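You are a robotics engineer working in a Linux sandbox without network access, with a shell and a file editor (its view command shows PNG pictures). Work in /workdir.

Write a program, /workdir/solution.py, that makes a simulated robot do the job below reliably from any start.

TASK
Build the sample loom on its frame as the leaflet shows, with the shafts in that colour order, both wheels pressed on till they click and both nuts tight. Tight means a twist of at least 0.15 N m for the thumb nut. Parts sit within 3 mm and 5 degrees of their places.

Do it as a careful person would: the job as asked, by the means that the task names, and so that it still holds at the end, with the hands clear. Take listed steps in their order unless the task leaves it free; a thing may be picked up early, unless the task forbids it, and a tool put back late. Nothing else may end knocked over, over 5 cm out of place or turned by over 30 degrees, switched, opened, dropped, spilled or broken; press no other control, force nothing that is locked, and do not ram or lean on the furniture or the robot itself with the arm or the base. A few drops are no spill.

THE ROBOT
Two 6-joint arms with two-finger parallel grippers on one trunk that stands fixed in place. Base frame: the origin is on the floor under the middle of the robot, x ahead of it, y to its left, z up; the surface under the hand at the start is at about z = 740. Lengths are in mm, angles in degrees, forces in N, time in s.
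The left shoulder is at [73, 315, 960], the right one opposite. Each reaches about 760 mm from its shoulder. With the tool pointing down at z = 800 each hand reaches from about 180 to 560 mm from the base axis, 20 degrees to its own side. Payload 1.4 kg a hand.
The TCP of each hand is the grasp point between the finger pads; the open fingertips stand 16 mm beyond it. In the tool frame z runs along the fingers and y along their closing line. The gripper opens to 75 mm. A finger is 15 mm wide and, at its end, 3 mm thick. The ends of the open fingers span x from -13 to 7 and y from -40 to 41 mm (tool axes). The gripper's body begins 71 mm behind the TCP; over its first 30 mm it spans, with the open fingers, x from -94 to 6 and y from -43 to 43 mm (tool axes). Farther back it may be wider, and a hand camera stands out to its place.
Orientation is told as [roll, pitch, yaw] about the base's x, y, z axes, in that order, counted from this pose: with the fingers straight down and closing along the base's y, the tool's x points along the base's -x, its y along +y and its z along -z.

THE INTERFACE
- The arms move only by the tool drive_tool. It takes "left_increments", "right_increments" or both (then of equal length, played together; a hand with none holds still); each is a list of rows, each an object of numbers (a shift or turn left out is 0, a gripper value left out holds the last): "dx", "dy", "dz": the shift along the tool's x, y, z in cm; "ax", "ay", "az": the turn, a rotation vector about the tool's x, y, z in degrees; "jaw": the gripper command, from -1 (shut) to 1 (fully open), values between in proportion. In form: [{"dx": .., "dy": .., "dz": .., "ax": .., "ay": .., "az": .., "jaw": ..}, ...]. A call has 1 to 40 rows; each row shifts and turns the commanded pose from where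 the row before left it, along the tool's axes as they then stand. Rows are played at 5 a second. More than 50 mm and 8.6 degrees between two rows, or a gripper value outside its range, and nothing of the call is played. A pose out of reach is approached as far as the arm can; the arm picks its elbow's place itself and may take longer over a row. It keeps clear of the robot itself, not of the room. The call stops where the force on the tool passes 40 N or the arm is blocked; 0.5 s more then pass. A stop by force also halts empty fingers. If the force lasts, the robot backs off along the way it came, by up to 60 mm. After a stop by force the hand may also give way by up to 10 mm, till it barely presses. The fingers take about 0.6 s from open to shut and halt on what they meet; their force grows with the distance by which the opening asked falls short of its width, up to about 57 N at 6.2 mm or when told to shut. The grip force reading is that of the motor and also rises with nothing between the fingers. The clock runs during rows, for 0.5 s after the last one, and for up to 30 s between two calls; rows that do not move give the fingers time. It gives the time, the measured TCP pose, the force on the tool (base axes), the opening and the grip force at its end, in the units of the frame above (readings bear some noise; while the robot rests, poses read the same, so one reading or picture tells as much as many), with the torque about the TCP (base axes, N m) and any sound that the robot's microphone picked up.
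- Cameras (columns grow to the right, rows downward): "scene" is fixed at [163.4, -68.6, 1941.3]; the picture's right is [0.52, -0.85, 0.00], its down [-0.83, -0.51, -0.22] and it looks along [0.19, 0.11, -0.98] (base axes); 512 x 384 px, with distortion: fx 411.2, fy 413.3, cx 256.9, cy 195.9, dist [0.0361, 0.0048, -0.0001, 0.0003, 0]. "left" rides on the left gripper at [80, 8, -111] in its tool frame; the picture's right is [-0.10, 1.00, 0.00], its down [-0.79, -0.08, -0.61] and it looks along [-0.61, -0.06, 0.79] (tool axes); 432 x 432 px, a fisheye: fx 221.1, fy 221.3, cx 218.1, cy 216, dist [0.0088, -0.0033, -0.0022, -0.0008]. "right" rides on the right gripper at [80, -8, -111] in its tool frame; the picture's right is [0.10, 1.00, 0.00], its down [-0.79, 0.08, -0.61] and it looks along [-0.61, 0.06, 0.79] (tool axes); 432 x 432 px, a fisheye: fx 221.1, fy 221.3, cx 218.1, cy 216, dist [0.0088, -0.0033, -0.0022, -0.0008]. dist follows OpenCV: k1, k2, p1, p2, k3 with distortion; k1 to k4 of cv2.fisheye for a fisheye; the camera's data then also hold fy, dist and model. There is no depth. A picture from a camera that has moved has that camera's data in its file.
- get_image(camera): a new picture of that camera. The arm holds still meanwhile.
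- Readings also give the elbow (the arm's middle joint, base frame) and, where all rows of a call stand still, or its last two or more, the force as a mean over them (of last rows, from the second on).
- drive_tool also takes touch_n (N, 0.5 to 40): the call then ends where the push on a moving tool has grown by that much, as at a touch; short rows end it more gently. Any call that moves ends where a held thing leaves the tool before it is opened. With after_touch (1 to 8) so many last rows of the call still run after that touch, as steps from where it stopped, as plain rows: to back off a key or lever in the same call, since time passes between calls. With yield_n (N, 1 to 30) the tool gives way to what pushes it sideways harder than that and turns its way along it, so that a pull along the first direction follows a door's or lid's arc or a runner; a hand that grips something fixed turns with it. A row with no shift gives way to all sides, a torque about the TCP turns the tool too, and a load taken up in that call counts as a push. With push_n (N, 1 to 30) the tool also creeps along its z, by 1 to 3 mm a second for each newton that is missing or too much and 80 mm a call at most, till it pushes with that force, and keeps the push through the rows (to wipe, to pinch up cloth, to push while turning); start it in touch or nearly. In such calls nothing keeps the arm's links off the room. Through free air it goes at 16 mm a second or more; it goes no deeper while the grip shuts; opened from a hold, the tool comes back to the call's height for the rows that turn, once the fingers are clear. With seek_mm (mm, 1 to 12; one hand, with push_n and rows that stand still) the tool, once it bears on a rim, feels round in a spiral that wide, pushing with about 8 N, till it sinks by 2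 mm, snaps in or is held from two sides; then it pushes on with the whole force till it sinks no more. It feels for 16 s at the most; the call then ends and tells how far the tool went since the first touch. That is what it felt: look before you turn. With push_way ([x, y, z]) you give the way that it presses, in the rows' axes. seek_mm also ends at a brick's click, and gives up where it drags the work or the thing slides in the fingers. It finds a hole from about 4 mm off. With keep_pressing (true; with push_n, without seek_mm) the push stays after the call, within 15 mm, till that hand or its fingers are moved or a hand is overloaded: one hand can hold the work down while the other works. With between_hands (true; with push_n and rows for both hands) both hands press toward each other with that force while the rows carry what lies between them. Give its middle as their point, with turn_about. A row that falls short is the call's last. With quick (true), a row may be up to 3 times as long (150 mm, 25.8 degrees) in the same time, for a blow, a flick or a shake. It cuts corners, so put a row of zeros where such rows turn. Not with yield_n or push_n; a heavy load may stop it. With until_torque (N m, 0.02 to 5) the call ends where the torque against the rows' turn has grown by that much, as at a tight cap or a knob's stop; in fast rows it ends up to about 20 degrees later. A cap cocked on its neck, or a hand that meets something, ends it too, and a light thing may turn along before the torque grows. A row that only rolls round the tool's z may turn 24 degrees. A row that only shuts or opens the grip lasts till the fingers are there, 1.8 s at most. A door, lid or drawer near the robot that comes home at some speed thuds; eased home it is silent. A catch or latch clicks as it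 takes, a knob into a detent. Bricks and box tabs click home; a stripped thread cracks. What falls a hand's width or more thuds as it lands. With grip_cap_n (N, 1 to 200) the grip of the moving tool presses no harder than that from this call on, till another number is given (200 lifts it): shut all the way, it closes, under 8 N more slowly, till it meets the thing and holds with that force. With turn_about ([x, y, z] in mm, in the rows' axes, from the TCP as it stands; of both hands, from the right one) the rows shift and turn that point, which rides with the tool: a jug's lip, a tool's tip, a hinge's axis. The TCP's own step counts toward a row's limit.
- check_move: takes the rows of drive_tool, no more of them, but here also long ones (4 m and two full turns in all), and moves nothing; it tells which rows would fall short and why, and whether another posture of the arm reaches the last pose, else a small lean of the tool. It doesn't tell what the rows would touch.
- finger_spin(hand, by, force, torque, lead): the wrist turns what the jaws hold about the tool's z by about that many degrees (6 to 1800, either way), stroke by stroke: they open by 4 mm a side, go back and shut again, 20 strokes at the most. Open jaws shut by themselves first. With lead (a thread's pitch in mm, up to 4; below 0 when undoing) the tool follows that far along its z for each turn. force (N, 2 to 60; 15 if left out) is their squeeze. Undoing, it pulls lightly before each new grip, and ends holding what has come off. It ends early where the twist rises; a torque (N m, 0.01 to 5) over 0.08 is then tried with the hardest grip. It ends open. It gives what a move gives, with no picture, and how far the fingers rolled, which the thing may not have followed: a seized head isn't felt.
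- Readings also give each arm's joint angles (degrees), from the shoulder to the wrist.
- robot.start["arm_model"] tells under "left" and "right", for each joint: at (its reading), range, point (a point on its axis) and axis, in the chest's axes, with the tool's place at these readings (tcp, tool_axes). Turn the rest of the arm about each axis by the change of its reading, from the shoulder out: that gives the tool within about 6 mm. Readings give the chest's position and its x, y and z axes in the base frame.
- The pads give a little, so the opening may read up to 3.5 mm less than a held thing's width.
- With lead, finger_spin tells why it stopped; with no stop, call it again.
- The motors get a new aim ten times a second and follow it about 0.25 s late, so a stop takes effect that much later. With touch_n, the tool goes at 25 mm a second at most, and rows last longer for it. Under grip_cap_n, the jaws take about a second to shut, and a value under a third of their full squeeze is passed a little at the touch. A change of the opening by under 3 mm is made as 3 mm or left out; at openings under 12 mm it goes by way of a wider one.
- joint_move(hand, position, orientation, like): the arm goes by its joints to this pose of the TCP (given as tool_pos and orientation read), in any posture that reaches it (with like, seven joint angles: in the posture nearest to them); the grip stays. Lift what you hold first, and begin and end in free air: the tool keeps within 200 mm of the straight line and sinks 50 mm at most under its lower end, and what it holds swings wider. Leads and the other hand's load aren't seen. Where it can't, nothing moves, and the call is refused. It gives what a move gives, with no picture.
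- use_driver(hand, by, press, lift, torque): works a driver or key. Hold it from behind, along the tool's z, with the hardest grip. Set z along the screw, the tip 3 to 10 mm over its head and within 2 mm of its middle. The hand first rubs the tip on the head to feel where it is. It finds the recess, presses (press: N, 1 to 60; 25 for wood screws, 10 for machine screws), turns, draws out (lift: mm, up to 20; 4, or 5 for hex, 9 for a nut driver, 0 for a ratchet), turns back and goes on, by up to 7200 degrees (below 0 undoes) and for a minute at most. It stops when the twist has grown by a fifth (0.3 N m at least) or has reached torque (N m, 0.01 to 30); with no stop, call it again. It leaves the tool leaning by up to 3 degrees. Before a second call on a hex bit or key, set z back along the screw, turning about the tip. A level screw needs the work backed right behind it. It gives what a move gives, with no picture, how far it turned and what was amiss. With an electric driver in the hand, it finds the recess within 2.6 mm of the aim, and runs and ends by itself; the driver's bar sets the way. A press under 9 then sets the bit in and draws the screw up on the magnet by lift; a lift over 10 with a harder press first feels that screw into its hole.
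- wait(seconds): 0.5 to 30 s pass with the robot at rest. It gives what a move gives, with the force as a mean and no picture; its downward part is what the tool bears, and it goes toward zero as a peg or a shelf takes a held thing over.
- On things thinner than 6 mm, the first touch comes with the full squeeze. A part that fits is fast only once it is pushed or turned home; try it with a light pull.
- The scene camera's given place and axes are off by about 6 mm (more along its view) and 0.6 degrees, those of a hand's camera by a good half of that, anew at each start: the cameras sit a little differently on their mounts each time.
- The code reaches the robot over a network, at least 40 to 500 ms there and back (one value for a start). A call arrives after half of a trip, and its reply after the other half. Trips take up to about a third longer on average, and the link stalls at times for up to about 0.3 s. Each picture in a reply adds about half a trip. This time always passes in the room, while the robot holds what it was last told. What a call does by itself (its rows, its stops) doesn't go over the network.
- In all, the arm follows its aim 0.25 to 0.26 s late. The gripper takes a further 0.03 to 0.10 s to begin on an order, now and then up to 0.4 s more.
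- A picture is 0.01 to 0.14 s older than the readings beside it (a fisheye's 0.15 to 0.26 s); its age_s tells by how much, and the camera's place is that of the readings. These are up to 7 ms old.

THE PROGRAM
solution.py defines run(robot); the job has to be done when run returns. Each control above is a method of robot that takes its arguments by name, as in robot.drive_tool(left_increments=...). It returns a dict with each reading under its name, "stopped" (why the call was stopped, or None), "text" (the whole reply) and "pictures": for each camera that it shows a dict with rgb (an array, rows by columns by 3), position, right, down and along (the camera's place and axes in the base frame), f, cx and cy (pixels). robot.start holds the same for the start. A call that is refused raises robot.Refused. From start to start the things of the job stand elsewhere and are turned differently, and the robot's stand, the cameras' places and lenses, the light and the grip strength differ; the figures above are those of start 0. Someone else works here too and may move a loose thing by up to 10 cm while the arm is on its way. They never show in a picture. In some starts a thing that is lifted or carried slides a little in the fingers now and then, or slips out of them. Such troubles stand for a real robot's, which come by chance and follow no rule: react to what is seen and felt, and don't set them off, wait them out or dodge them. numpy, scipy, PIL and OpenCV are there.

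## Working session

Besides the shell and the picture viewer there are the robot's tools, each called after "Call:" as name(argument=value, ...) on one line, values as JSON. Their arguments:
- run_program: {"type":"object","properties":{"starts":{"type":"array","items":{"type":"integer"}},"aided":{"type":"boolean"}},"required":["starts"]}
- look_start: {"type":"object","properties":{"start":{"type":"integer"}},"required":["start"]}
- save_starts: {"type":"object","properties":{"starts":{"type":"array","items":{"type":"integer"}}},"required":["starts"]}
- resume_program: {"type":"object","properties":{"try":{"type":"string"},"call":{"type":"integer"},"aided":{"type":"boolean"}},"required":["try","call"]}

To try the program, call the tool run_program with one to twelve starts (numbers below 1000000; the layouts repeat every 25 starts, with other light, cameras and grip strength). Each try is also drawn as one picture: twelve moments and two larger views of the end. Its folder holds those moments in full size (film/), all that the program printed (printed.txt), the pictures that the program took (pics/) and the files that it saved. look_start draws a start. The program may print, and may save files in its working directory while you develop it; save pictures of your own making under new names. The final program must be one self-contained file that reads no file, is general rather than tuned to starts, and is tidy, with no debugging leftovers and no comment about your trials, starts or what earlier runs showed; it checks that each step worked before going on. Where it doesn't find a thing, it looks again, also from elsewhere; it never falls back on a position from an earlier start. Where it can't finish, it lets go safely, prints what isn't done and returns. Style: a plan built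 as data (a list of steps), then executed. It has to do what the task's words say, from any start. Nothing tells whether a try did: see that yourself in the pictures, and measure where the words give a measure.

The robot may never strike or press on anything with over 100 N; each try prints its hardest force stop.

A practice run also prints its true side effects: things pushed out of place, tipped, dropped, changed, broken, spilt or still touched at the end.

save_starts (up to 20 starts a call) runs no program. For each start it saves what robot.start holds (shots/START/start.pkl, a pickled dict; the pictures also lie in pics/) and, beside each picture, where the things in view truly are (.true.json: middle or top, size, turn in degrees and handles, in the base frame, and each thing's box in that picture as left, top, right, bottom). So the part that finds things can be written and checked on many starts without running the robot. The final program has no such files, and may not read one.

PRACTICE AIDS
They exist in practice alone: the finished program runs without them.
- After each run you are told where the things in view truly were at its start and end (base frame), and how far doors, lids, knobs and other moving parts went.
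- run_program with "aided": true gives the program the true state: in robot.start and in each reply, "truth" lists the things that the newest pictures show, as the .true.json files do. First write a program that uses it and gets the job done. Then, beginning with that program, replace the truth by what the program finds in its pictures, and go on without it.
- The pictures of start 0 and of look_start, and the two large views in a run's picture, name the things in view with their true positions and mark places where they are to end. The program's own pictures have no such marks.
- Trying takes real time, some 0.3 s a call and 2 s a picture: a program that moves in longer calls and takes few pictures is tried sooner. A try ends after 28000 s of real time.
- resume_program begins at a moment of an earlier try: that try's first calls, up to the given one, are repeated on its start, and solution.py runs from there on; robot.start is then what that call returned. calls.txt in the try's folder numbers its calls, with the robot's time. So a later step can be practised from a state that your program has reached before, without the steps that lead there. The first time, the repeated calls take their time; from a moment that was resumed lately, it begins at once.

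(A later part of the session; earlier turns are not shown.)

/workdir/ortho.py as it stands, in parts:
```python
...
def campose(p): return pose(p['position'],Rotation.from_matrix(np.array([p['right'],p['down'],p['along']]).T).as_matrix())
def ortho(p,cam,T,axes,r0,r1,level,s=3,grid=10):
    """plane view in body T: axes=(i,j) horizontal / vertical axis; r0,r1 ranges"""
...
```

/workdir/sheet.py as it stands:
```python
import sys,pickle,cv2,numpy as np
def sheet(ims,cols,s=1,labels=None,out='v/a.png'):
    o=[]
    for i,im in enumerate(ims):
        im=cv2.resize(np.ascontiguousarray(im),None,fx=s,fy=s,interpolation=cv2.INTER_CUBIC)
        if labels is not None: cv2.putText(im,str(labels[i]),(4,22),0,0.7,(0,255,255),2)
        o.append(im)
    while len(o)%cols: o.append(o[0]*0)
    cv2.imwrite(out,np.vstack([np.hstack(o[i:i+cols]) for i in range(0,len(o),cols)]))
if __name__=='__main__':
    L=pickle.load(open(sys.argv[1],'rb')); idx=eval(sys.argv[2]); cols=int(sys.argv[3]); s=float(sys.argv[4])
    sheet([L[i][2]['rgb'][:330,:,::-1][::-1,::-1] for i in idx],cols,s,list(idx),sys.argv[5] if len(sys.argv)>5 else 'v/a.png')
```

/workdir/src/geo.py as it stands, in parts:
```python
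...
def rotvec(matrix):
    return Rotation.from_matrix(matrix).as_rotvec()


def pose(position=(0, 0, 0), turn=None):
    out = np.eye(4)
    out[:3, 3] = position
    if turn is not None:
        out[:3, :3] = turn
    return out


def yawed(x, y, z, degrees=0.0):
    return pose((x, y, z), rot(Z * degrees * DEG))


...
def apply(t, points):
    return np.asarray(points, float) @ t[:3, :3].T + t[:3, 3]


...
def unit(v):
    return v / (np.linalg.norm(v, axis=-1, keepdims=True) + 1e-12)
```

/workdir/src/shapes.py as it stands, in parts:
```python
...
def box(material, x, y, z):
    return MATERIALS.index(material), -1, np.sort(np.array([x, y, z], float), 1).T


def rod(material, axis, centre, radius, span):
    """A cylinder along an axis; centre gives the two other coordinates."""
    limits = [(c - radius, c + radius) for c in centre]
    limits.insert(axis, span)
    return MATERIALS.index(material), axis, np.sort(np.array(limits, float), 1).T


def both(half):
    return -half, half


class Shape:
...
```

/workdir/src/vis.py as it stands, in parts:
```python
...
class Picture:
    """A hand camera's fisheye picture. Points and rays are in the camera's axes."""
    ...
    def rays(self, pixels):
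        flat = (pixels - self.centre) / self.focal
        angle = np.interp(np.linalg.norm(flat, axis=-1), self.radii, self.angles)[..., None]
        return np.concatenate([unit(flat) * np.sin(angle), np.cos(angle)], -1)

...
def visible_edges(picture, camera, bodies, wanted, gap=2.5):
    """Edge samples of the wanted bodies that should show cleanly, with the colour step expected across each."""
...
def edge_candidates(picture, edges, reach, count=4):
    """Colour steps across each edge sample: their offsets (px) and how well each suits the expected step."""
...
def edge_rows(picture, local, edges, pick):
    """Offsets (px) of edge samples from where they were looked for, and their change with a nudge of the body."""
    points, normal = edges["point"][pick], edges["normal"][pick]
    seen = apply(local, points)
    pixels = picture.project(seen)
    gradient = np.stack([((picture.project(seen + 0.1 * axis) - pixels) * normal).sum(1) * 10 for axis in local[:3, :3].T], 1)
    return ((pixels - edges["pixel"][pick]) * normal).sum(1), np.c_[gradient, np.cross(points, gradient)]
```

View /workdir/v/a.png

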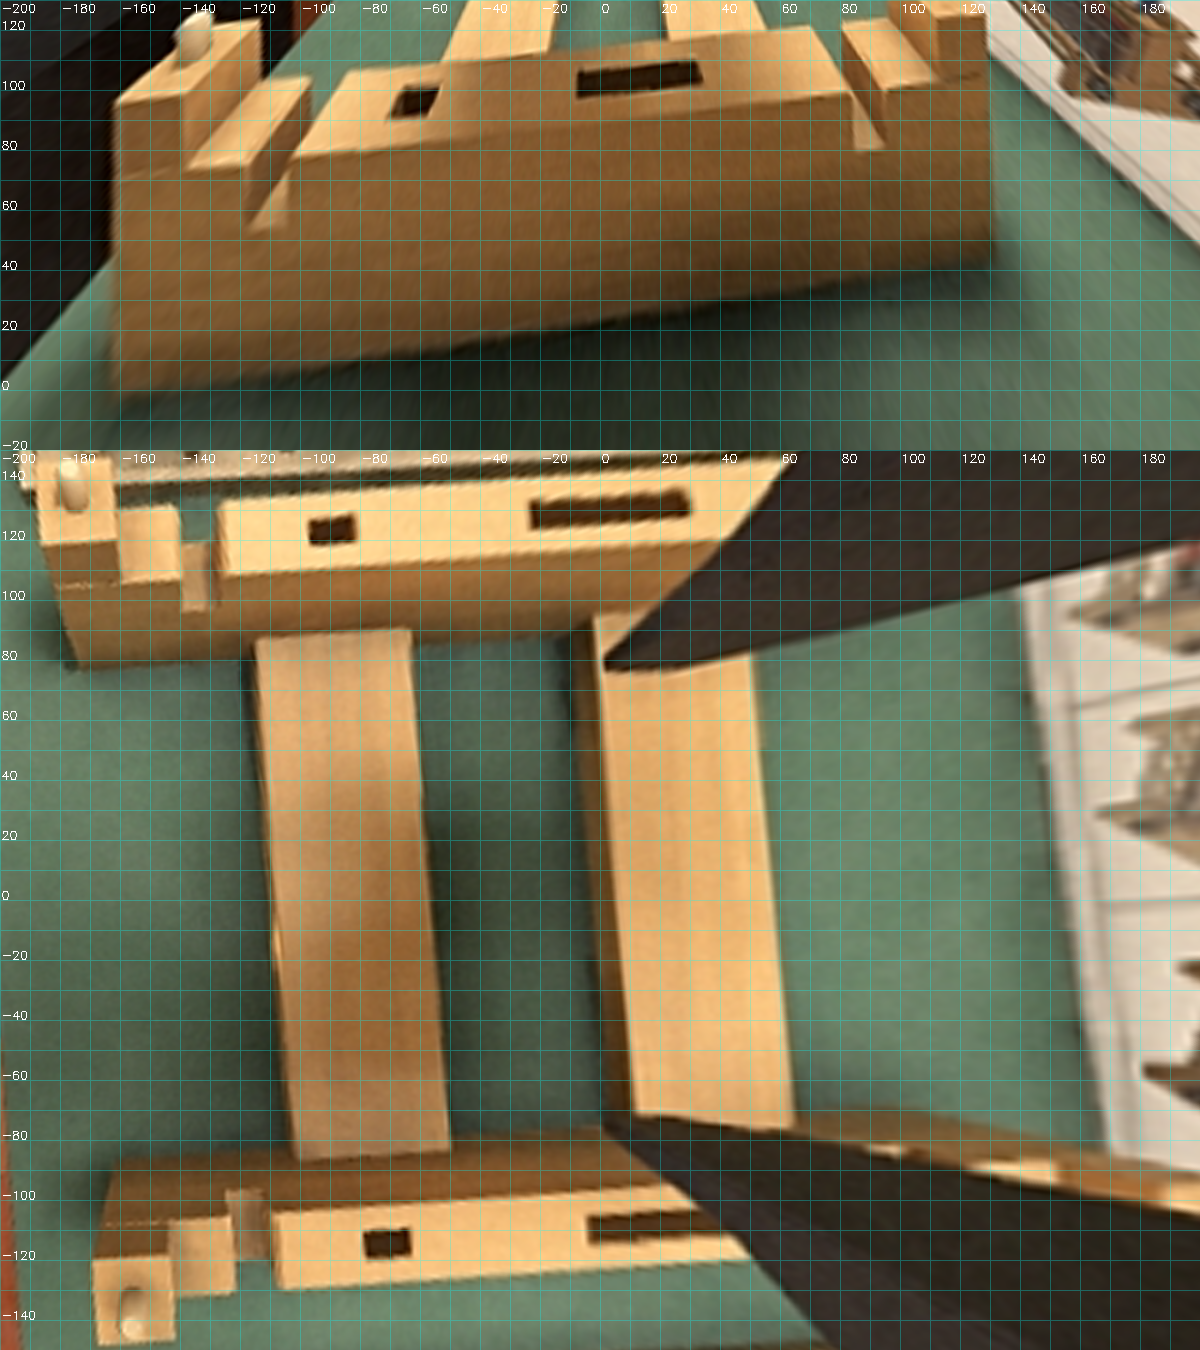

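```bash
cd /workdir; cat > sfm.py <<'EOF'
from ortho import *
from scipy.optimize import least_squares
from scipy.sparse import lil_matrix
L=pickle.load(open(sys.argv[1],'rb'))
P=[Picture(l[2]) for l in L]; C=[campose(l[2]) for l in L]
sift=cv2.SIFT_create(contrastThreshold=0.015)
F=[]
for p in P:
    g=cv2.cvtColor(p.rgb,cv2.COLOR_RGB2GRAY); m=(p.room>4).astype(np.uint8)
    cv2.fillPoly(m,[np.array([[150,175],[165,175],[175,280],[262,280],[262,175],[282,175],[370,280],[370,432],[55,432],[55,280]])],0)
    k,d=sift.detectAndCompute(cv2.resize(g,None,fx=2,fy=2,interpolation=cv2.INTER_CUBIC),cv2.resize(m,None,fx=2,fy=2))
    d=np.sqrt(d/d.sum(1,keepdims=True))
    F.append((p.rays((np.array([x.pt for x in k])-0.25+0.5)/2-0.5),d))
M=[];bf=cv2.BFMatcher()
for i in range(len(L)):
    for j in range(i):
        if np.linalg.norm(C[i][:3,3]-C[j][:3,3])>330: continue
        m=[(a.queryIdx,a.trainIdx) for a,b in bf.knnMatch(F[i][1],F[j][1],k=2) if a.distance<0.75*b.distance]
        if len(m)<12: continue
        m=np.array(m); a=F[i][0][m[:,0]];b=F[j][0][m[:,1]]
        t=unit(C[i][:3,3]-C[j][:3,3]); e=(np.cross(a@C[i][:3,:3].T,b@C[j][:3,:3].T)@t)
        k=np.abs(e)<0.12; m=m[k];a=a[k];b=b[k]
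        if len(m)<10: continue
        E,inl=cv2.findEssentialMat(a[:,:2]/a[:,2:],b[:,:2]/b[:,2:],np.eye(3),cv2.RANSAC,0.999,0.005)
        if inl is None or inl.sum()<10: continue
        M+=[(i,j,x,y) for x,y in m[inl.ravel()>0]]
M=np.array(M);print(len(M),np.bincount(M[:,:2].ravel()))
par={}
def find(a):
    while par.setdefault(a,a)!=a: a=par[a]
    return a
for i,j,x,y in M: par[find((i,x))]=find((j,y))
tr={}
for a in list(par): tr.setdefault(find(a),[]).append(a)
tr=[t for t in tr.values() if len(set(i for i,_ in t))==len(t)]
obs=np.array([(n,i) for n,t in enumerate(tr) for i,x in t]); ray=np.array([F[i][0][x] for t in tr for i,x in t])
n=len(L);C0=[c.copy() for c in C]
w=np.ones(len(obs))
for it,sg in enumerate([.05,.05,.03,.02,.02,.01,.01,.005,.005,.003,.003,.002,.002,.002,.002,.002,.002,.002]):
    R=np.array([c[:3,:3] for c in C])[obs[:,1]];O=np.array([c[:3,3] for c in C])[obs[:,1]]
    d=np.einsum('nij,nj->ni',R,ray);Q=(np.eye(3)-d[:,:,None]*d[:,None])*w[:,None,None]
    A=np.zeros((len(tr),3,3));b=np.zeros((len(tr),3));np.add.at(A,obs[:,0],Q);np.add.at(b,obs[:,0],np.einsum('nij,nj->ni',Q,O))
    Xp=np.linalg.solve(A+1e-9*np.eye(3),b[...,None])[...,0]
    v=Xp[obs[:,0]]-O;rg=np.linalg.norm(v,axis=1);u=v/rg[:,None];r=u-d
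    w=1/(1+(r*r).sum(1)/sg**2)*((u*d).sum(1)>0.5)*(rg>60)+1e-9
    Jp=(np.eye(3)-u[:,:,None]*u[:,None])/rg[:,None,None]
    S=np.zeros((len(d),3,3));S[:,0,1]=-d[:,2];S[:,0,2]=d[:,1];S[:,1,2]=-d[:,0];S-=S.transpose(0,2,1)
    Jc=np.concatenate([-Jp,S],2);W=w/0.002**2
    H=np.zeros((6*n,6*n));g=np.zeros(6*n)
    for i in range(n):
        e=np.r_[C[i][:3,3]-C0[i][:3,3],rotvec(C[i][:3,:3]@C0[i][:3,:3].T)];pw=np.r_[[1/8**2]*3,[1/.05**2]*3]
        H[6*i:6*i+6,6*i:6*i+6]+=np.diag(pw);g[6*i:6*i+6]-=pw*e
    st=np.r_[0,np.cumsum([len(t) for t in tr])]
    for k in range(len(tr)):
        s=slice(st[k],st[k+1]);ix=(obs[s,1][:,None]*6+np.arange(6)).ravel()
        Hpp=np.einsum('n,nij,nik->jk',W[s],Jp[s],Jp[s])+1e-9*np.eye(3);Hcp=np.einsum('n,nij,nik->njk',W[s],Jc[s],Jp[s]).reshape(-1,3)
        gp=-np.einsum('n,nij,ni->j',W[s],Jp[s],r[s]);gc=-np.einsum('n,nij,ni->nj',W[s],Jc[s],r[s]).ravel()
        for m in range(st[k],st[k+1]): i=obs[m,1];H[6*i:6*i+6,6*i:6*i+6]+=W[m]*Jc[m].T@Jc[m]
        K=Hcp@np.linalg.inv(Hpp);H[np.ix_(ix,ix)]-=K@Hcp.T;g[ix]+=gc-K@gp
    x=np.linalg.solve(H,g).reshape(n,6)
    C=[pose(c[:3,3]+e[:3],rot(e[3:])@c[:3,:3]) for c,e in zip(C,x)]
print(np.median(np.linalg.norm(r,axis=1))*221,(w>0.3).mean())
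np.set_printoptions(precision=1,suppress=True,linewidth=200)
for i in range(n): print(i,L[i][0],int((w[obs[:,1]==i]>.3).sum()),C[i][:3,3]-C0[i][:3,3],rotvec(C[i][:3,:3]@C0[i][:3,:3].T)/DEG)
good=np.bincount(obs[:,0],w>0.4)>=3
pickle.dump((C,Xp[good]),open(sys.argv[1].replace('log','sfm'),'wb'))
EOF
time python3 sfm.py runs/006_start3/log.pkl
```

```text
14415 [ 676  434  352  510  908  822   65  255  206  326  342  800  483  366
  362  212  467 1120 1773 1538  457  823 1283  351 2159 2332 2033  445
  674  849  522  673 1014  265  495  484  135  512  111  296   49   75
  313  463]
0.13108910603309065 0.8958414911112852
0 right 264 [ 4.5  4.8 -0.3] [ 0.6 -0.9 -4.2]
1 right 184 [ 5.7  2.9 -0.5] [ 0.5 -0.9 -4. ]
2 right 139 [ 5.2  4.2 -0.7] [ 0.8 -0.3 -4. ]
3 right 175 [ 7.9  1.5 -0.8] [ 0.7 -0.8 -3.6]
4 right 225 [ 5.5  2.9 -1.9] [ 0.8 -0.3 -4.1]
5 right 238 [ 5.4  5.2 -0.3] [ 1.4 -0.3 -3.8]
6 right 20 [-9.2 -3.6  8.7] [-2.8 -2.8 -3.8]
7 right 59 [-9.3 -9.2 -1.6] [ 1.  -0.8 -3.9]
8 right 125 [16.6 -9.6  2.4] [ 0.8 -0.8 -3.9]
9 right 180 [16.7 -8.6  1.7] [ 0.8 -0.7 -4.3]
10 right 168 [7.1 3.1 1.2] [ 2.4 -0.8 -3. ]
11 right 308 [4.4 3.6 1.2] [ 2.6 -0.6 -3.1]
12 right 228 [3.1 6.  0.3] [ 0.8  0.3 -3.9]
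13 right 191 [ 4.3  5.8 -0.2] [ 0.8  0.  -3.9]
14 right 165 [ 4.2  5.5 -1.1] [ 0.9 -0.2 -3.8]
15 right 118 [ 2.4  5.9 -0.1] [ 0.6  0.7 -3.7]
16 right 115 [ 2.5  6.8 -0.5] [ 1.1  0.8 -3.7]
17 right 312 [-9.4 -5.4  0.2] [ 0.6  1.1 -3.5]
18 right 573 [-9.5 -5.4 -0.9] [ 0.7  1.1 -3.5]
19 right 586 [-9.2 -5.4 -1.5] [ 0.7  1.2 -3.5]
20 right 120 [-8.8 -7.1 -1.2] [ 0.4  1.7 -3.5]
21 right 221 [-11.1  -6.5  -2.9] [ 0.5  1.7 -3.4]
22 right 472 [-8.2  0.4 -2. ] [ 1.2  1.6 -3. ]
23 right 130 [ 2.1  5.2 -0. ] [ 2.4  0.6 -3.1]
24 right 990 [2.7 3.9 0.1] [ 3.5  0.2 -1.6]
25 right 1122 [3.  5.3 0.3] [ 3.5  0.1 -1.4]
26 right 961 [3.6 3.8 0.2] [ 3.3  0.2 -2.1]
27 left 168 [-1.9  0.5  0.2] [-1.5 -0.3  2.2]
28 left 255 [-0.4 -0.8  0.6] [-1.4 -0.   2.1]
29 left 296 [-2.6 -2.1 -0.3] [-1.7  0.   1.7]
30 left 241 [-3.5 -2.2 -0.5] [-1.9  0.1  1.4]
31 left 256 [-0.9 -3.6  0.8] [-1.1  0.4  1.9]
32 left 343 [-1.3 -4.   0.8] [-1.3  0.5  1.7]
33 left 116 [ 1.9 -2.1  0.1] [-0.7 -0.2  2.4]
34 left 152 [-0.7 -2.8 -0.6] [-1.1  0.4  2. ]
35 left 166 [-3.5  0.8 -1.5] [-0.7  0.1  2.3]
36 left 68 [-5.6  2.3 -1.1] [-0.7 -0.   2.3]
37 left 210 [ 3.  -3.9  2.7] [-1.4 -0.1  2.2]
38 left 82 [ 6.1 -3.6  3.7] [-0.8 -0.2  2.3]
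39 left 223 [-4.  -4.9 -0.8] [-1.   0.1  2.4]
40 left 22 [-2.8  0.2  4. ] [-1.4  0.   2.1]
41 left 36 [ -9.2  17.7 -11.3] [-6.1 -0.   2.3]
42 left 247 [-3.9 -5.4  0.6] [-1.  -0.3  2.4]
43 left 169 [-3.  -2.2  3. ] [-1.7  0.2  1.1]
real	0m30.722s
user	0m39.786s
sys	0m2.356s
```

```bash
cd /workdir; python3 -c "
from ortho import *
L=pickle.load(open('runs/006_start3/log.pkl','rb'))
C,Xp=pickle.load(open('runs/006_start3/sfm.pkl','rb'))
T=yawed(440,-115,740)
a=ortho(L[18][2],C[18],T,(0,2),(-200,200),(130,-20),-125)
b=ortho(L[12][2],C[12],T,(0,1),(-200,200),(150,-150),70)
cv2.imwrite('v/a.png',np.vstack([a,b]))
"
```

```text
(no output)
```

View /workdir/v/a.png

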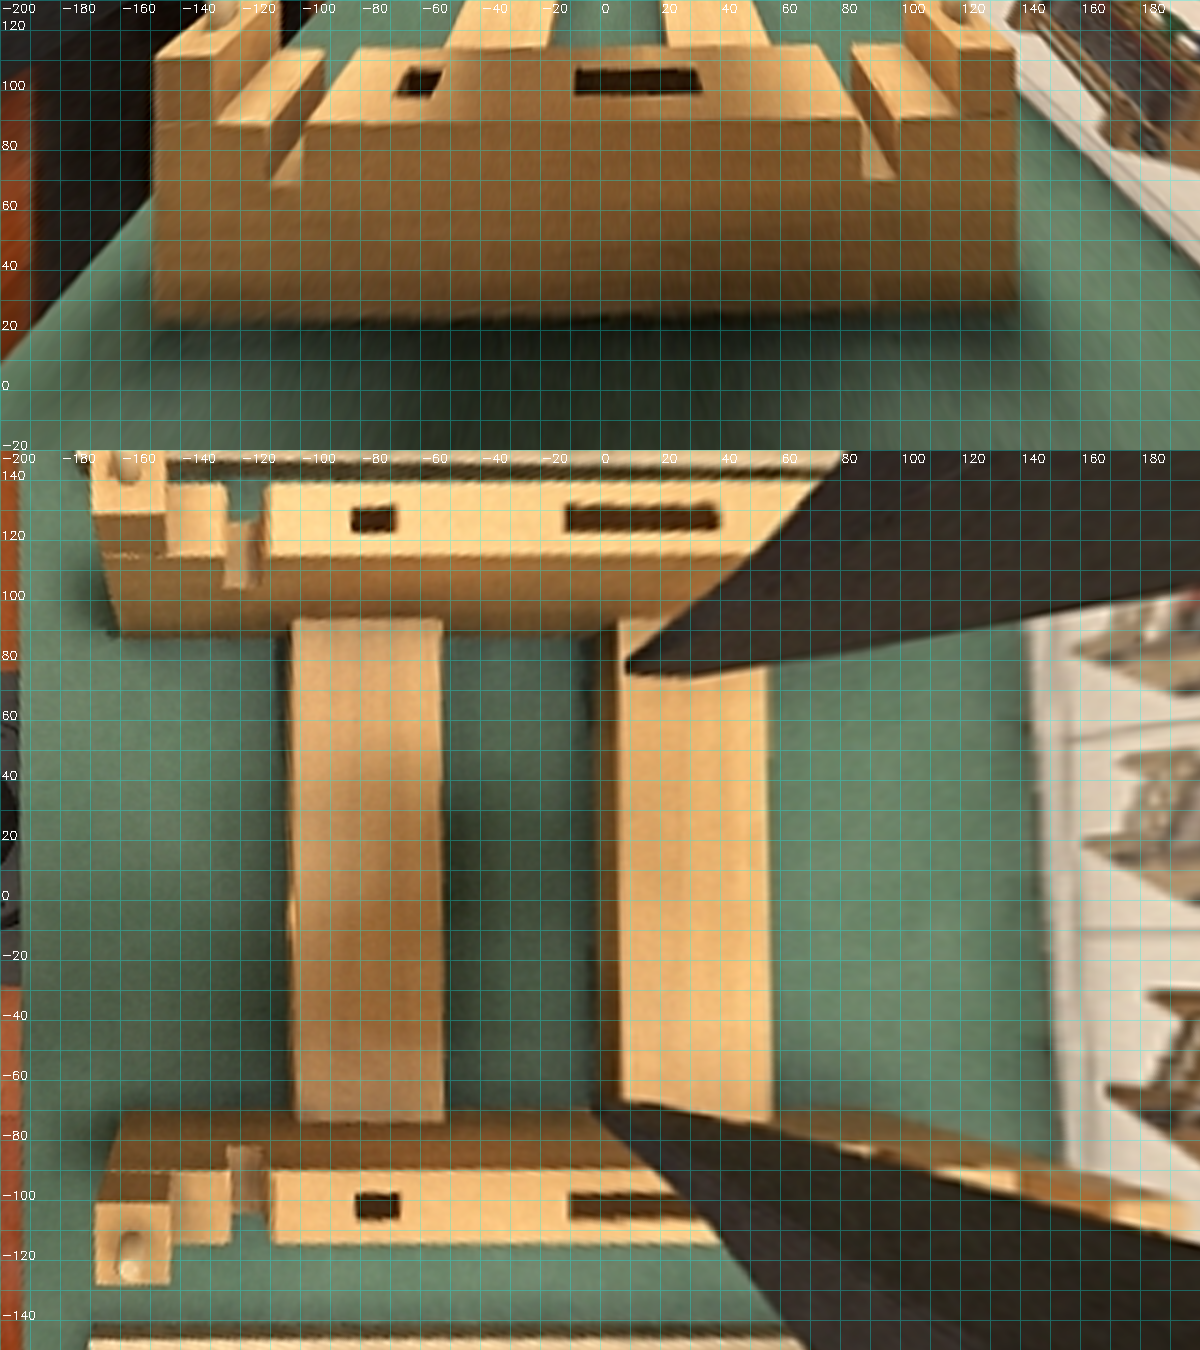

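```bash
cd /workdir; python3 -c "
from ortho import *
L=pickle.load(open('runs/006_start3/log.pkl','rb'))
C,Xp=pickle.load(open('runs/006_start3/sfm.pkl','rb'))
T=yawed(284,240,740,-0.7)
s=2.4
a=ortho(L[38][2],C[38],T,(0,1),(-60,340),(-40,-200),10,s)
b=ortho(L[36][2],C[36],T,(0,1),(-60,340),(160,20),10,s)
c=ortho(L[40][2],C[40],T,(0,2),(-60,340),(220,-20),104,s)
d=ortho(L[43][2],C[43],T,(1,2),(150,-150),(220,-20),38,s)
e=ortho(L[30][2],C[30],T,(1,0),(150,-150),(330,190),190,s)
f=ortho(L[30][2],C[30],T,(1,0),(150,-150),(320,160),132,s)
cv2.imwrite('v/a.png',np.hstack([np.vstack([a,b,c]),np.vstack([d,e,f])]))
"
```

```text
(no output)
```

View /workdir/v/a.png

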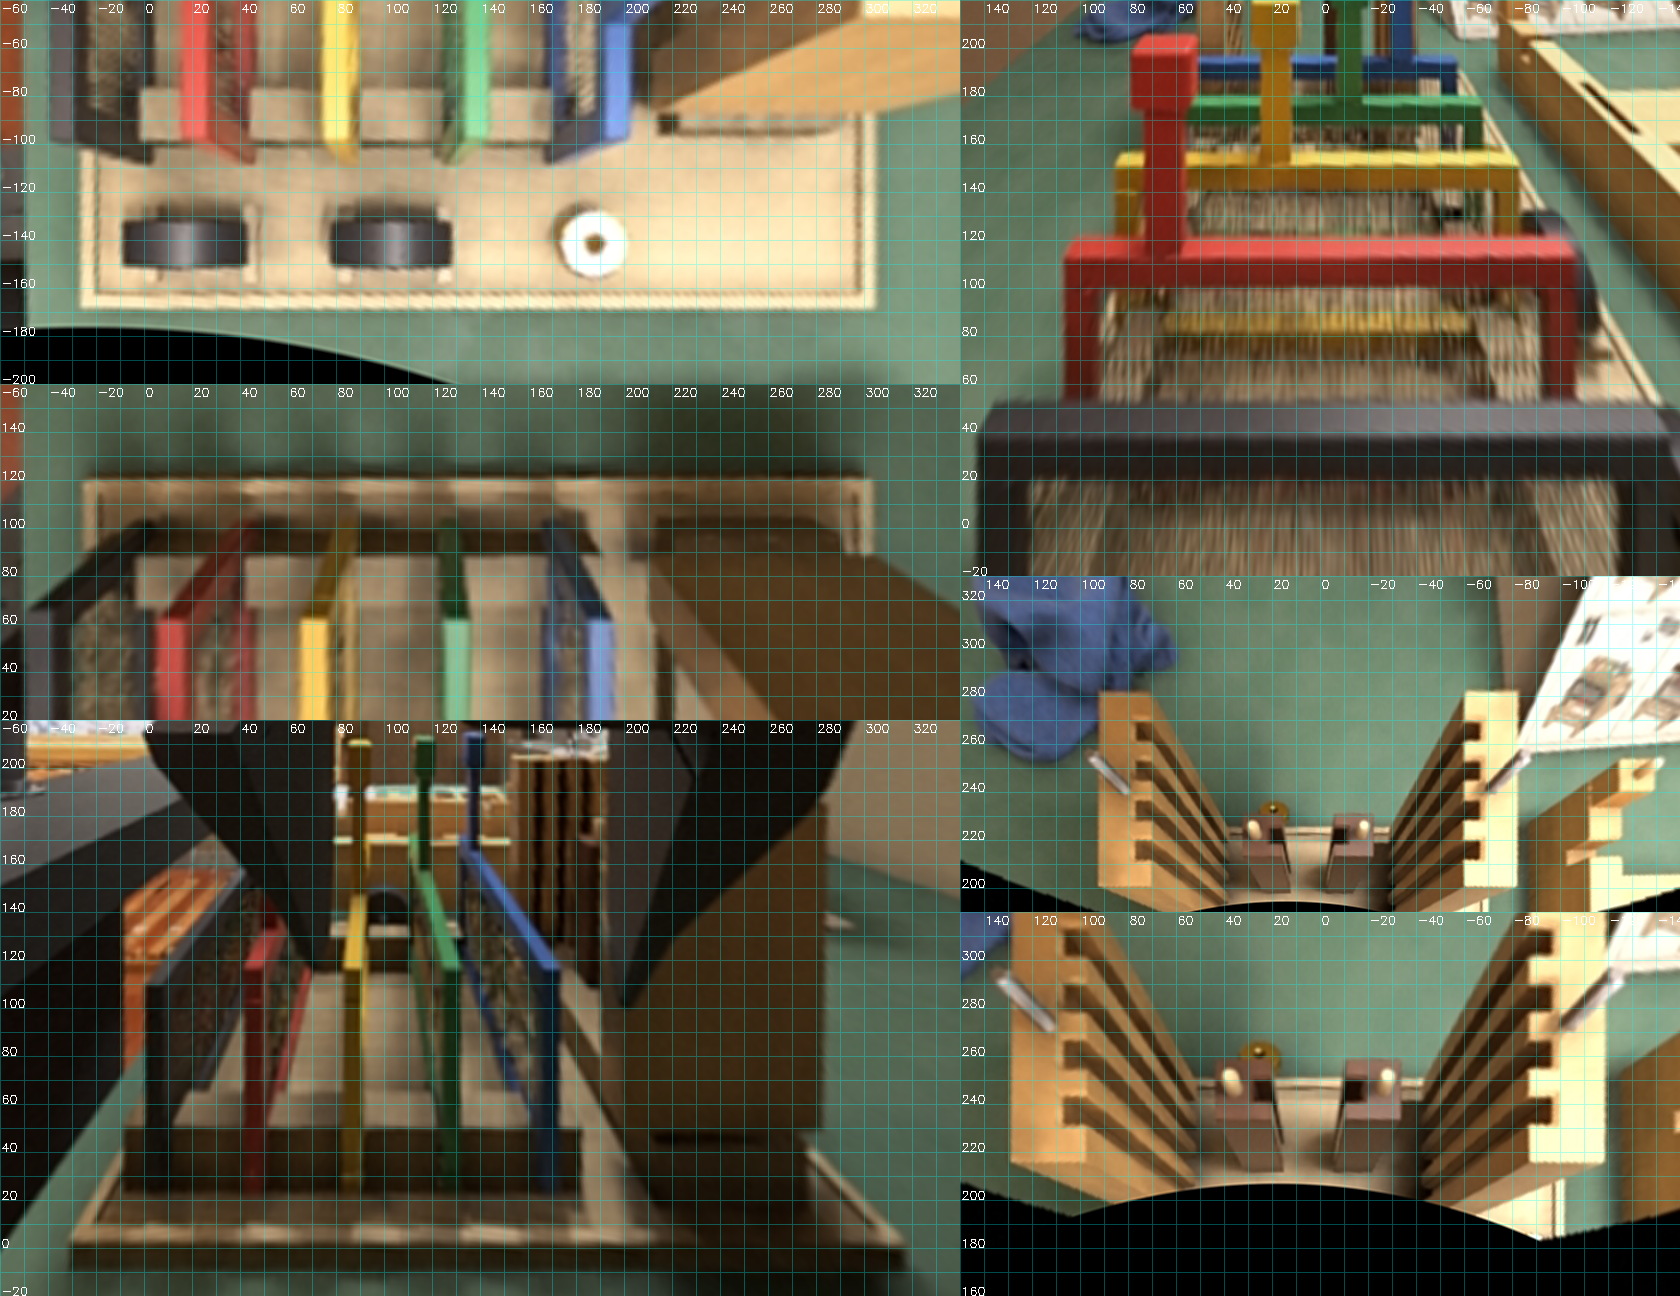

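```bash
cd /workdir; python3 -c "
from ortho import *
L=pickle.load(open('runs/006_start3/log.pkl','rb'))
C,Xp=pickle.load(open('runs/006_start3/sfm.pkl','rb'))
T=yawed(404,-445,740,0)
s=2.6
a=ortho(L[0][2],C[0],T,(0,1),(-170,260),(170,-170),14,s)
b=ortho(L[1][2],C[1],T,(0,1),(-150,-20),(-60,-170),27,4)
c=ortho(L[2][2],C[2],T,(0,1),(-150,-20),(170,59),27,4)
r=np.vstack([b,c]);h=min(len(a),len(r))
cv2.imwrite('v/a.png',np.hstack([a[:h],r[:h]]))
"
```

```text
(no output)
```

View /workdir/v/a.png

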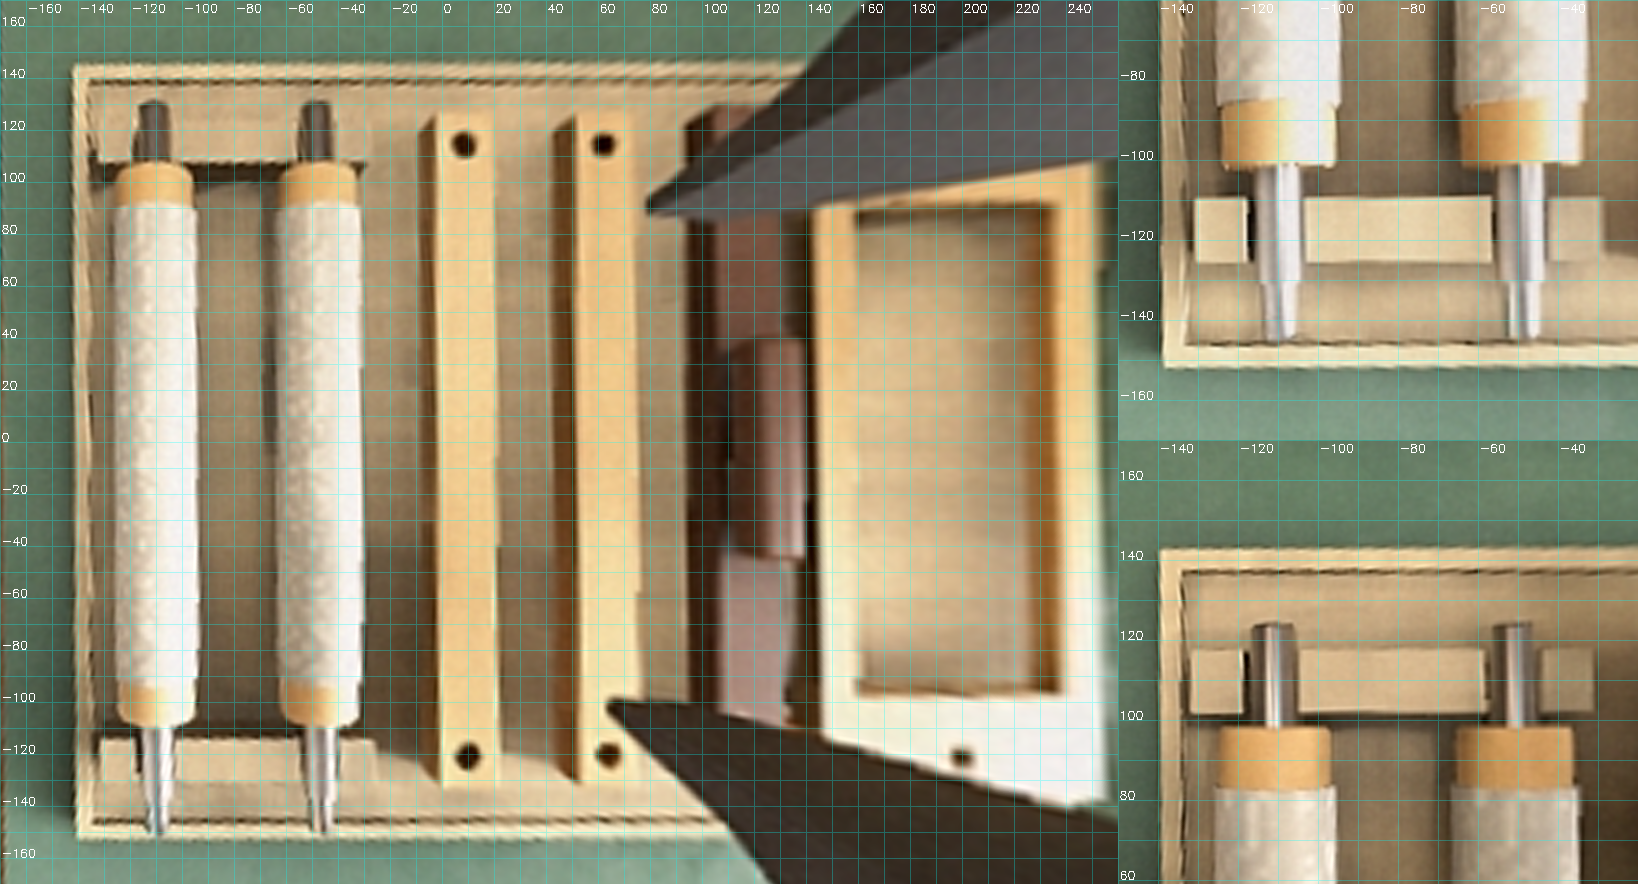

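```bash
cd /workdir; cat > pm.py <<'EOF'
import sys; sys.path.insert(0,'/workdir/src')
from vis import *
import json,os
D=dict(f_len=160,f_in=101,f_out=125,f_h=72,f_blk=137,f_top=96,f_px=148.5,f_py=113,f_pr=4,f_ph=14,f_s0=103,f_s1=117,f_sz=50,
 f_m0=-76,f_m1=-60,f_M0=-6,f_M1=46,f_my0=108.5,f_my1=117.5,f_b0=-90,f_b1=-30,f_b2=42,f_b3=102,f_bz=20,
 t_x0=-143,t_x1=235,t_y=147,t_rim=5,t_h=14,t_fl=8,t_c0=-136,t_c1=-34,t_cy0=104,t_cy1=120,t_ch=28,t_cs=7.5,t_rz=27,t_tz=18,t_topx=178,t_capx=105,
 r_r=14,r_l=99,r_cr=15,r_cl=84,r_ar=6,r_a1=127,r_a0=-128,r_sr=4.5,r_s=-140,
 b_hy=113,b_hr=4.6,c_h=18,c_hy=117,c_hr=4.5,c_kx=7,c_ky=40,k_wx=37,k_wy=88,k_hy=113,k_hr=3.5,
 p_top=181,p_sh=38,p_g0=4.5,p_g1=13.5,p_g2=22.5,p_g3=31.5,p_gy=-4,p_sy=0,p_sr=2.5,
 a_top=132,a_sh=38,a_g=4.5,a_gy=-4,a_py=4,a_pr=3.5,
 s_t=4,s_h=101,s_bar=12,s_side=12,s_bot=12,s_st=8,s_sx=4,s_kz=166,s_kw=14,s_y0=69,s_y1=23,s_y2=-23,s_y3=-69,
 d_bar=10,d_side=12,
 g_x0=-30,g_x1=300,g_y0=-168,g_y1=120,g_rim=5,g_h=14,g_fl=8,g_cx0=-12,g_cx1=180,g_cy0=76,g_cy1=96,g_ch=38,g_px=246,g_py0=88,g_py1=-77,g_ay0=33,g_ay1=-22,
 g_sx=34,g_sy0=-90,g_sy1=101,g_sh=36,g_wx0=21,g_wx1=98,g_wy=-140,g_wz=32,g_nx=180,g_ny=-140,n_r=13,n_h=10,n_z=12,n_hr=3,w_hr=5)
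if os.path.exists('/workdir/dims.json'): D.update(json.load(open('/workdir/dims.json')))
def tray_base(x,y,rim,h,fl):
    return [box('tray',x,y,(0,fl)),box('tray',(x[0],x[0]+rim),y,(fl,h)),box('tray',(x[1]-rim,x[1]),y,(fl,h)),
            box('tray',x,(y[0],y[0]+rim),(fl,h)),box('tray',x,(y[1]-rim,y[1]),(fl,h))]
def solids(D):
    class d: pass
    d.__dict__
    for k,v in D.items(): setattr(d,k,v)
    S={}
    f=[]
    for s in (-1,1):
        y=(s*d.f_in,s*d.f_out)
        f+=[box('wood',both(d.f_len),y,(0,d.f_sz))]
        f+=[box('wood',x,y,(d.f_sz,d.f_h)) for x in ((-d.f_len,-d.f_s1),(-d.f_s0,d.f_m0),(d.f_m1,d.f_M0),(d.f_M1,d.f_s0),(d.f_s1,d.f_len))]
        for x in ((d.f_m0,d.f_m1),(d.f_M0,d.f_M1)):
            f+=[box('wood',x,(s*d.f_in,s*d.f_my0),(d.f_sz,d.f_h)),box('wood',x,(s*d.f_my1,s*d.f_out),(d.f_sz,d.f_h)),box('hole',x,(s*d.f_my0,s*d.f_my1),(d.f_sz,d.f_h-0.1))]
        for e in (-1,1):
            f+=[box('wood',(e*d.f_blk,e*d.f_len),y,(d.f_h,d.f_top)),rod('peg',2,(e*d.f_px,s*d.f_py),d.f_pr,(d.f_top,d.f_top+d.f_ph))]
    f+=[box('wood',x,both(d.f_in),(0,d.f_bz)) for x in ((d.f_b0,d.f_b1),(d.f_b2,d.f_b3))]
    S['frame']=f
    t=tray_base((d.t_x0,d.t_x1),both(d.t_y),d.t_rim,d.t_h,d.t_fl)
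    for s in (-1,1):
        t+=[box('tray',x,(s*d.t_cy0,s*d.t_cy1),(d.t_fl,d.t_ch)) for x in ((d.t_c0,-115-d.t_cs),(-115+d.t_cs,-55-d.t_cs),(-55+d.t_cs,d.t_c1))]
    S['tray']=t
    S['roller']=[rod('cloth',1,(0,0),d.r_cr,both(d.r_cl)),rod('wood',1,(0,0),d.r_r,both(d.r_l)),rod('steel',1,(0,0),d.r_ar,(d.r_a0,d.r_a1)),rod('steel',1,(0,0),d.r_sr,(d.r_s,d.r_a0))]
    S['beam']=[box('wood',both(11),both(125),(0,18))]+[rod('hole',2,(0,y),d.b_hr,(-0.1,18.1)) for y in both(d.b_hy)]
    S['cap']=[box('dark',both(12),both(128),(0,d.c_h)),box('dark',both(d.c_kx),both(d.c_ky),(d.c_h,34))]+[rod('hole',2,(0,y),d.c_hr,(-0.1,d.c_h+0.1)) for y in both(d.c_hy)]
    S['top']=[box('wood',(s*d.k_wx,s*51),both(128),(0,12)) for s in (-1,1)]+[box('wood',both(d.k_wx),(s*d.k_wy,s*128),(0,12)) for s in (-1,1)]+[rod('hole',2,(0,y),d.k_hr,(-0.1,12.1)) for y in both(d.k_hy)]
    z=(d.p_sh,d.p_top)
    S['post']=[box('wood',both(44),(d.p_gy,12),z)]+[box('wood',x,(-12,d.p_gy),z) for x in ((-44,-d.p_g3),(-d.p_g2,-d.p_g1),both(d.p_g0),(d.p_g1,d.p_g2),(d.p_g3,44))]+[rod('steel',2,(0,d.p_sy),d.p_sr,(d.p_top,205))]
    z=(d.a_sh,d.a_top)
    S['arm']=[box('dark',both(13),(d.a_gy,12),z)]+[box('dark',(s*d.a_g,s*13),(-12,d.a_gy),z) for s in (-1,1)]+[rod('peg',2,(0,d.a_py),d.a_pr,(d.a_top,144))]
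    def sash(c,t,h,bar,side,bot):
        return [box(c,both(t),both(108),(h-bar,h)),box(c,both(t),both(108),(0,bot)),box(c,both(t),(108-side,108),(bot,h-bar)),box(c,both(t),(-108,side-108),(bot,h-bar)),box('wires',both(0.3),both(108-side),(bot,h-bar))]
    for c,y in zip(('red','yellow','green','blue'),(d.s_y0,d.s_y1,d.s_y2,d.s_y3)):
        S[c]=sash(c,d.s_t,d.s_h,d.s_bar,d.s_side,d.s_bot)+[box(c,both(d.s_sx),(y-d.s_st,y+d.s_st),(d.s_h,d.s_kz)),box(c,both(7),(y-d.s_kw,y+d.s_kw),(d.s_kz,188))]
    S['reed']=sash('black',4,93,d.d_bar,d.d_side,d.d_bar)
    S['wheel']=[rod('black',1,(0,0),24,both(9))]
    S['nut']=[rod('brass',2,(0,0),d.n_r,(0,d.n_h)),rod('hole',2,(0,0),d.n_hr,(0,d.n_h+0.1))]
    S['rack']=tray_base((d.g_x0,d.g_x1),(d.g_y0,d.g_y1),d.g_rim,d.g_h,d.g_fl)+[box('tray',(d.g_cx0,d.g_cx1),(s*d.g_cy0,s*d.g_cy1),(d.g_fl,d.g_ch)) for s in (-1,1)]+[box('tray',(d.g_px-d.g_sx,d.g_px+d.g_sx),(d.g_sy0,d.g_sy1),(d.g_fl,d.g_sh))]
    B=[('frame','frame',yawed(0,0,0)),('tray','tray',yawed(0,0,0)),('rack','rack',yawed(0,0,0))]
    B+=[('roller','tray',yawed(x,0,d.t_rz)) for x in (-115,-55)]+[('beam','tray',yawed(x,0,d.t_fl)) for x in (0,52)]+[('cap','tray',yawed(d.t_capx,0,d.t_fl)),('top','tray',yawed(d.t_topx,0,d.t_tz))]
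    B+=[('reed','rack',yawed(0,0,12))]+[(c,'rack',yawed(42*i+42,0,12)) for i,c in enumerate(('red','yellow','green','blue'))]
    B+=[('post','rack',yawed(d.g_px,d.g_py0,0)),('post','rack',yawed(d.g_px,d.g_py1,0,180)),('arm','rack',yawed(d.g_px,d.g_ay0,0)),('arm','rack',yawed(d.g_px,d.g_ay1,0,180))]
    B+=[('wheel','rack',yawed(x,d.g_wy,d.g_wz)) for x in (d.g_wx0,d.g_wx1)]+[('nut','rack',yawed(d.g_nx,d.g_ny,d.n_z))]
    return S,B
def handmask(h):
    def f(p):
        m=np.zeros((432,432),np.uint8)
        P=np.array([[152,182],[160,182],[157,283],[208,286],[208,315],[262,315],[264,188],[274,188],[350,275],[350,300],[315,345],[290,432],[140,432],[95,340],[62,292],[72,262]])
        if h=='left': P=np.c_[434-P[:,0],P[:,1]]
        cv2.fillPoly(m,[P],1); return cv2.dilate(m,np.ones((11,11)))>0
    return f
def overlay(p,edges,res=None,s=3,w=None):
    im=cv2.resize(np.ascontiguousarray(p.rgb[:,:,::-1]),None,fx=s,fy=s,interpolation=cv2.INTER_CUBIC)
    for i,q in enumerate(edges['pixel']):
        c=(255,255,0) if w is None else ((0,255,0) if w[i]>0.4 else (255,0,255))
        cv2.circle(im,tuple(np.round((q+0.5)*s-0.5).astype(int).tolist()),1,c,-1)
    return im[:int(330*s)][::-1,::-1]
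EOF
cat > fitdims.py <<'EOF'
from pm import *
import pickle,time
def softpick(off,suit,cur,sg,floor=0.03):
    e=off-cur[:,None]; l=suit*np.exp(-0.5*(e/sg)**2); s=l.sum(1)
    return (l*e).sum(1)/(s+1e-9), s/(s+floor)
L=pickle.load(open('runs/006_start3/log.pkl','rb'))
if os.path.exists('fit.pkl'): C,FX=pickle.load(open('fit.pkl','rb'))
else:
    C,_=pickle.load(open('runs/006_start3/sfm.pkl','rb'))
    FX=dict(frame=yawed(434,-103,740),tray=yawed(404,-446,740),rack=yawed(284,240,740,-0.7))
use=[i for i in range(len(L)) if i not in (24,25,26,6,41)]
P={i:Picture(L[i][2],handmask(L[i][0])) for i in use}
keys=list(D);D0=dict(D)
for sg,free in eval(sys.argv[1]):
    t0=time.time()
    S,B=solids(D); SH={k:Shape(v) for k,v in S.items()}
    var=[]
    for k in keys:
        S2,B2=solids({**D,k:D[k]+0.01})
        var.append([(np.array([s[2] for s in S2[b[0]]])-np.array([s[2] for s in S[b[0]]]),b[2][:3,:3].T@(b2[2]-b[2])[:3,3]) for b,b2 in zip(B,B2)])
    dS=[np.array([v[n][0] for v in var])*100 for n in range(len(B))]; dT=[np.array([v[n][1] for v in var])*100 for n in range(len(B))]
    bodies=[(SH[s],FX[f]@T) for s,f,T in B]
    nk=len(keys);N=nk+9+6*len(use);rows=[]
    for ii,i in enumerate(use):
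        E=visible_edges(P[i],C[i],bodies,range(len(B)))
        off,suit=edge_candidates(P[i],E,max(3,int(3*sg)))
        J=np.zeros((len(off),nk+15))
        for n,(sh,T) in enumerate(bodies):
            pk=np.flatnonzero(E['body']==n)
            if not len(pk): continue
            r,j=edge_rows(P[i],inv(C[i])@T,E,pk); g=j[:,:3]; row=E['row'][pk]; k=row[:,0].astype(int)
            dp=dS[n][:,k,0]*(1-row[:,1:4])+dS[n][:,k,1]*row[:,1:4]+dT[n][:,None]
            J[pk,:nk]=(dp*g).sum(2).T
            gw=g@T[:3,:3].T; pw=apply(T,E['point'][pk]); f=list(FX).index(B[n][1])
            J[pk,nk+3*f:nk+3*f+3]=np.c_[gw[:,:2],np.cross(pw-FX[B[n][1]][:3,3],gw)[:,2]]
            J[pk,nk+9:]=-np.c_[gw,np.cross(pw-C[i][:3,3],gw)]
        rows.append((np.r_[np.arange(nk+9),nk+9+6*ii+np.arange(6)],J,off,suit,E['range']))
    x=np.zeros(N)
    for it in range(4):
        pr=np.r_[[1/(3 if free else 0.001)**2]*nk,[1/25,1/25,1/.02**2]*3,([1/25]*3+[1/.02**2]*3)*len(use)]
        pr[nk+3:nk+6]=1e6
        H=np.diag(pr);g=-pr*x;st=[];sw=[]
        for ix,J,off,suit,rg in rows:
            e,w=softpick(off,suit,J@x[ix],sg); st.append(np.sqrt((w*e*e).sum()/w.sum())); sw.append(w.mean()); w=w/sg**2/4
            H[np.ix_(ix,ix)]+=J.T@(J*w[:,None]);g[ix]+=J.T@(w*e)
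        x+=np.linalg.solve(H,g)*1.3
    for k,v in zip(keys,x): D[k]+=v
    for f,k in enumerate(FX): e=x[nk+3*f:nk+3*f+3]; FX[k]=pose(FX[k][:3,3]+[e[0],e[1],0],rot(Z*e[2])@FX[k][:3,:3])
    for ii,i in enumerate(use): e=x[nk+9+6*ii:][:6]; C[i]=pose(C[i][:3,3]+e[:3],rot(e[3:])@C[i][:3,:3])
    print(sg,np.mean(st).round(3),np.mean(sw).round(3),round(time.time()-t0,1))
sd=np.sqrt(np.diag(np.linalg.inv(H)))
print('  '.join(f'{k}={D[k]:.1f}'+('?' if sd[i]>0.25 else '') for i,k in enumerate(keys)))
for k,T in FX.items(): print(k,T[:3,3].round(1),(rotvec(T[:3,:3])[2]/DEG).round(2))
json.dump(D,open('dims.json','w'));pickle.dump((C,FX),open('fit.pkl','wb'))
EOF
cat > ov.py <<'EOF'
from pm import *
from sheet import sheet
import pickle
L=pickle.load(open('runs/006_start3/log.pkl','rb'));C,FX=pickle.load(open('fit.pkl','rb'))
S,B=solids(D); SH={k:Shape(v) for k,v in S.items()};bodies=[(SH[s],FX[f]@T) for s,f,T in B]
o=[];idx=eval(sys.argv[1])
for i in idx:
    p=Picture(L[i][2],handmask(L[i][0]));E=visible_edges(p,C[i],bodies,range(len(B)))
    off,suit=edge_candidates(p,E,3);s=(suit*np.exp(-0.5*(off/0.7)**2)).sum(1)
    o.append(overlay(p,E,s=2,w=s/(s+0.03)))
sheet(o,2,1,idx)
EOF
rm -f dims.json fit.pkl; python3 fitdims.py "[(3,0),(2.5,1),(2,1),(2,1),(1.5,1),(1.2,1),(1,1),(1,1)]"; python3 ov.py "[18,0,31,29]"
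```

```text
3 1.328 0.869 5.1
2.5 1.029 0.858 5.0
2 0.855 0.838 5.2
2 0.857 0.837 5.0
1.5 0.678 0.809 5.0
1.2 0.559 0.787 5.4
1 0.472 0.772 5.1
1 0.469 0.773 5.1
f_len=160.2  f_in=101.3  f_out=125.3  f_h=72.2  f_blk=138.6  f_top=97.8  f_px=149.0  f_py=113.2  f_pr=3.1  f_ph=13.9?  f_s0=104.3  f_s1=118.1  f_sz=49.2?  f_m0=-77.2?  f_m1=-62.4?  f_M0=-6.8?  f_M1=44.2?  f_my0=109.0  f_my1=117.9  f_b0=-89.4  f_b1=-29.7  f_b2=42.2  f_b3=101.3  f_bz=21.8  t_x0=-146.8  t_x1=238.8?  t_y=150.2  t_rim=6.2?  t_h=8.8?  t_fl=5.2  t_c0=-138.2?  t_c1=-36.2  t_cy0=103.6  t_cy1=120.9  t_ch=25.7?  t_cs=5.7  t_rz=23.4?  t_tz=14.2?  t_topx=178.6  t_capx=105.1  r_r=13.7  r_l=101.2  r_cr=15.3  r_cl=86.0  r_ar=5.4  r_a1=126.6?  r_a0=-126.4?  r_sr=2.8  r_s=-140.5?  b_hy=113.0  b_hr=4.3  c_h=17.6  c_hy=117.0?  c_hr=4.2  c_kx=5.8  c_ky=37.8?  k_wx=37.9  k_wy=86.9  k_hy=113.1?  k_hr=3.7?  p_top=180.0  p_sh=34.8?  p_g0=4.6  p_g1=13.4  p_g2=22.7  p_g3=31.6  p_gy=1.4?  p_sy=-0.4?  p_sr=1.9  a_top=129.8?  a_sh=35.8?  a_g=4.4  a_gy=3.8?  a_py=3.9?  a_pr=2.6  s_t=3.8  s_h=99.0  s_bar=13.4  s_side=11.7?  s_bot=21.0?  s_st=7.9  s_sx=3.7  s_kz=163.2?  s_kw=11.8  s_y0=66.1?  s_y1=21.7  s_y2=-22.2  s_y3=-66.3  d_bar=14.4?  d_side=11.6?  g_x0=-27.3  g_x1=303.5?  g_y0=-167.6  g_y1=124.0  g_rim=6.1?  g_h=10.3?  g_fl=6.8?  g_cx0=-17.5?  g_cx1=185.0?  g_cy0=80.4  g_cy1=100.2  g_ch=36.2  g_px=246.3  g_py0=88.4  g_py1=-77.3  g_ay0=33.0  g_ay1=-22.2  g_sx=33.0  g_sy0=-95.3?  g_sy1=106.7?  g_sh=34.3?  g_wx0=21.0?  g_wx1=101.2?  g_wy=-140.4  g_wz=29.7?  g_nx=183.3?  g_ny=-140.5?  n_r=13.3  n_h=10.6?  n_z=10.8?  n_hr=3.5?  w_hr=5.0?
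frame [ 431.6 -100.4  740. ] -0.05
tray [ 404. -446.  740.] -0.05
rack [284.1 241.2 740. ] -1.0
```

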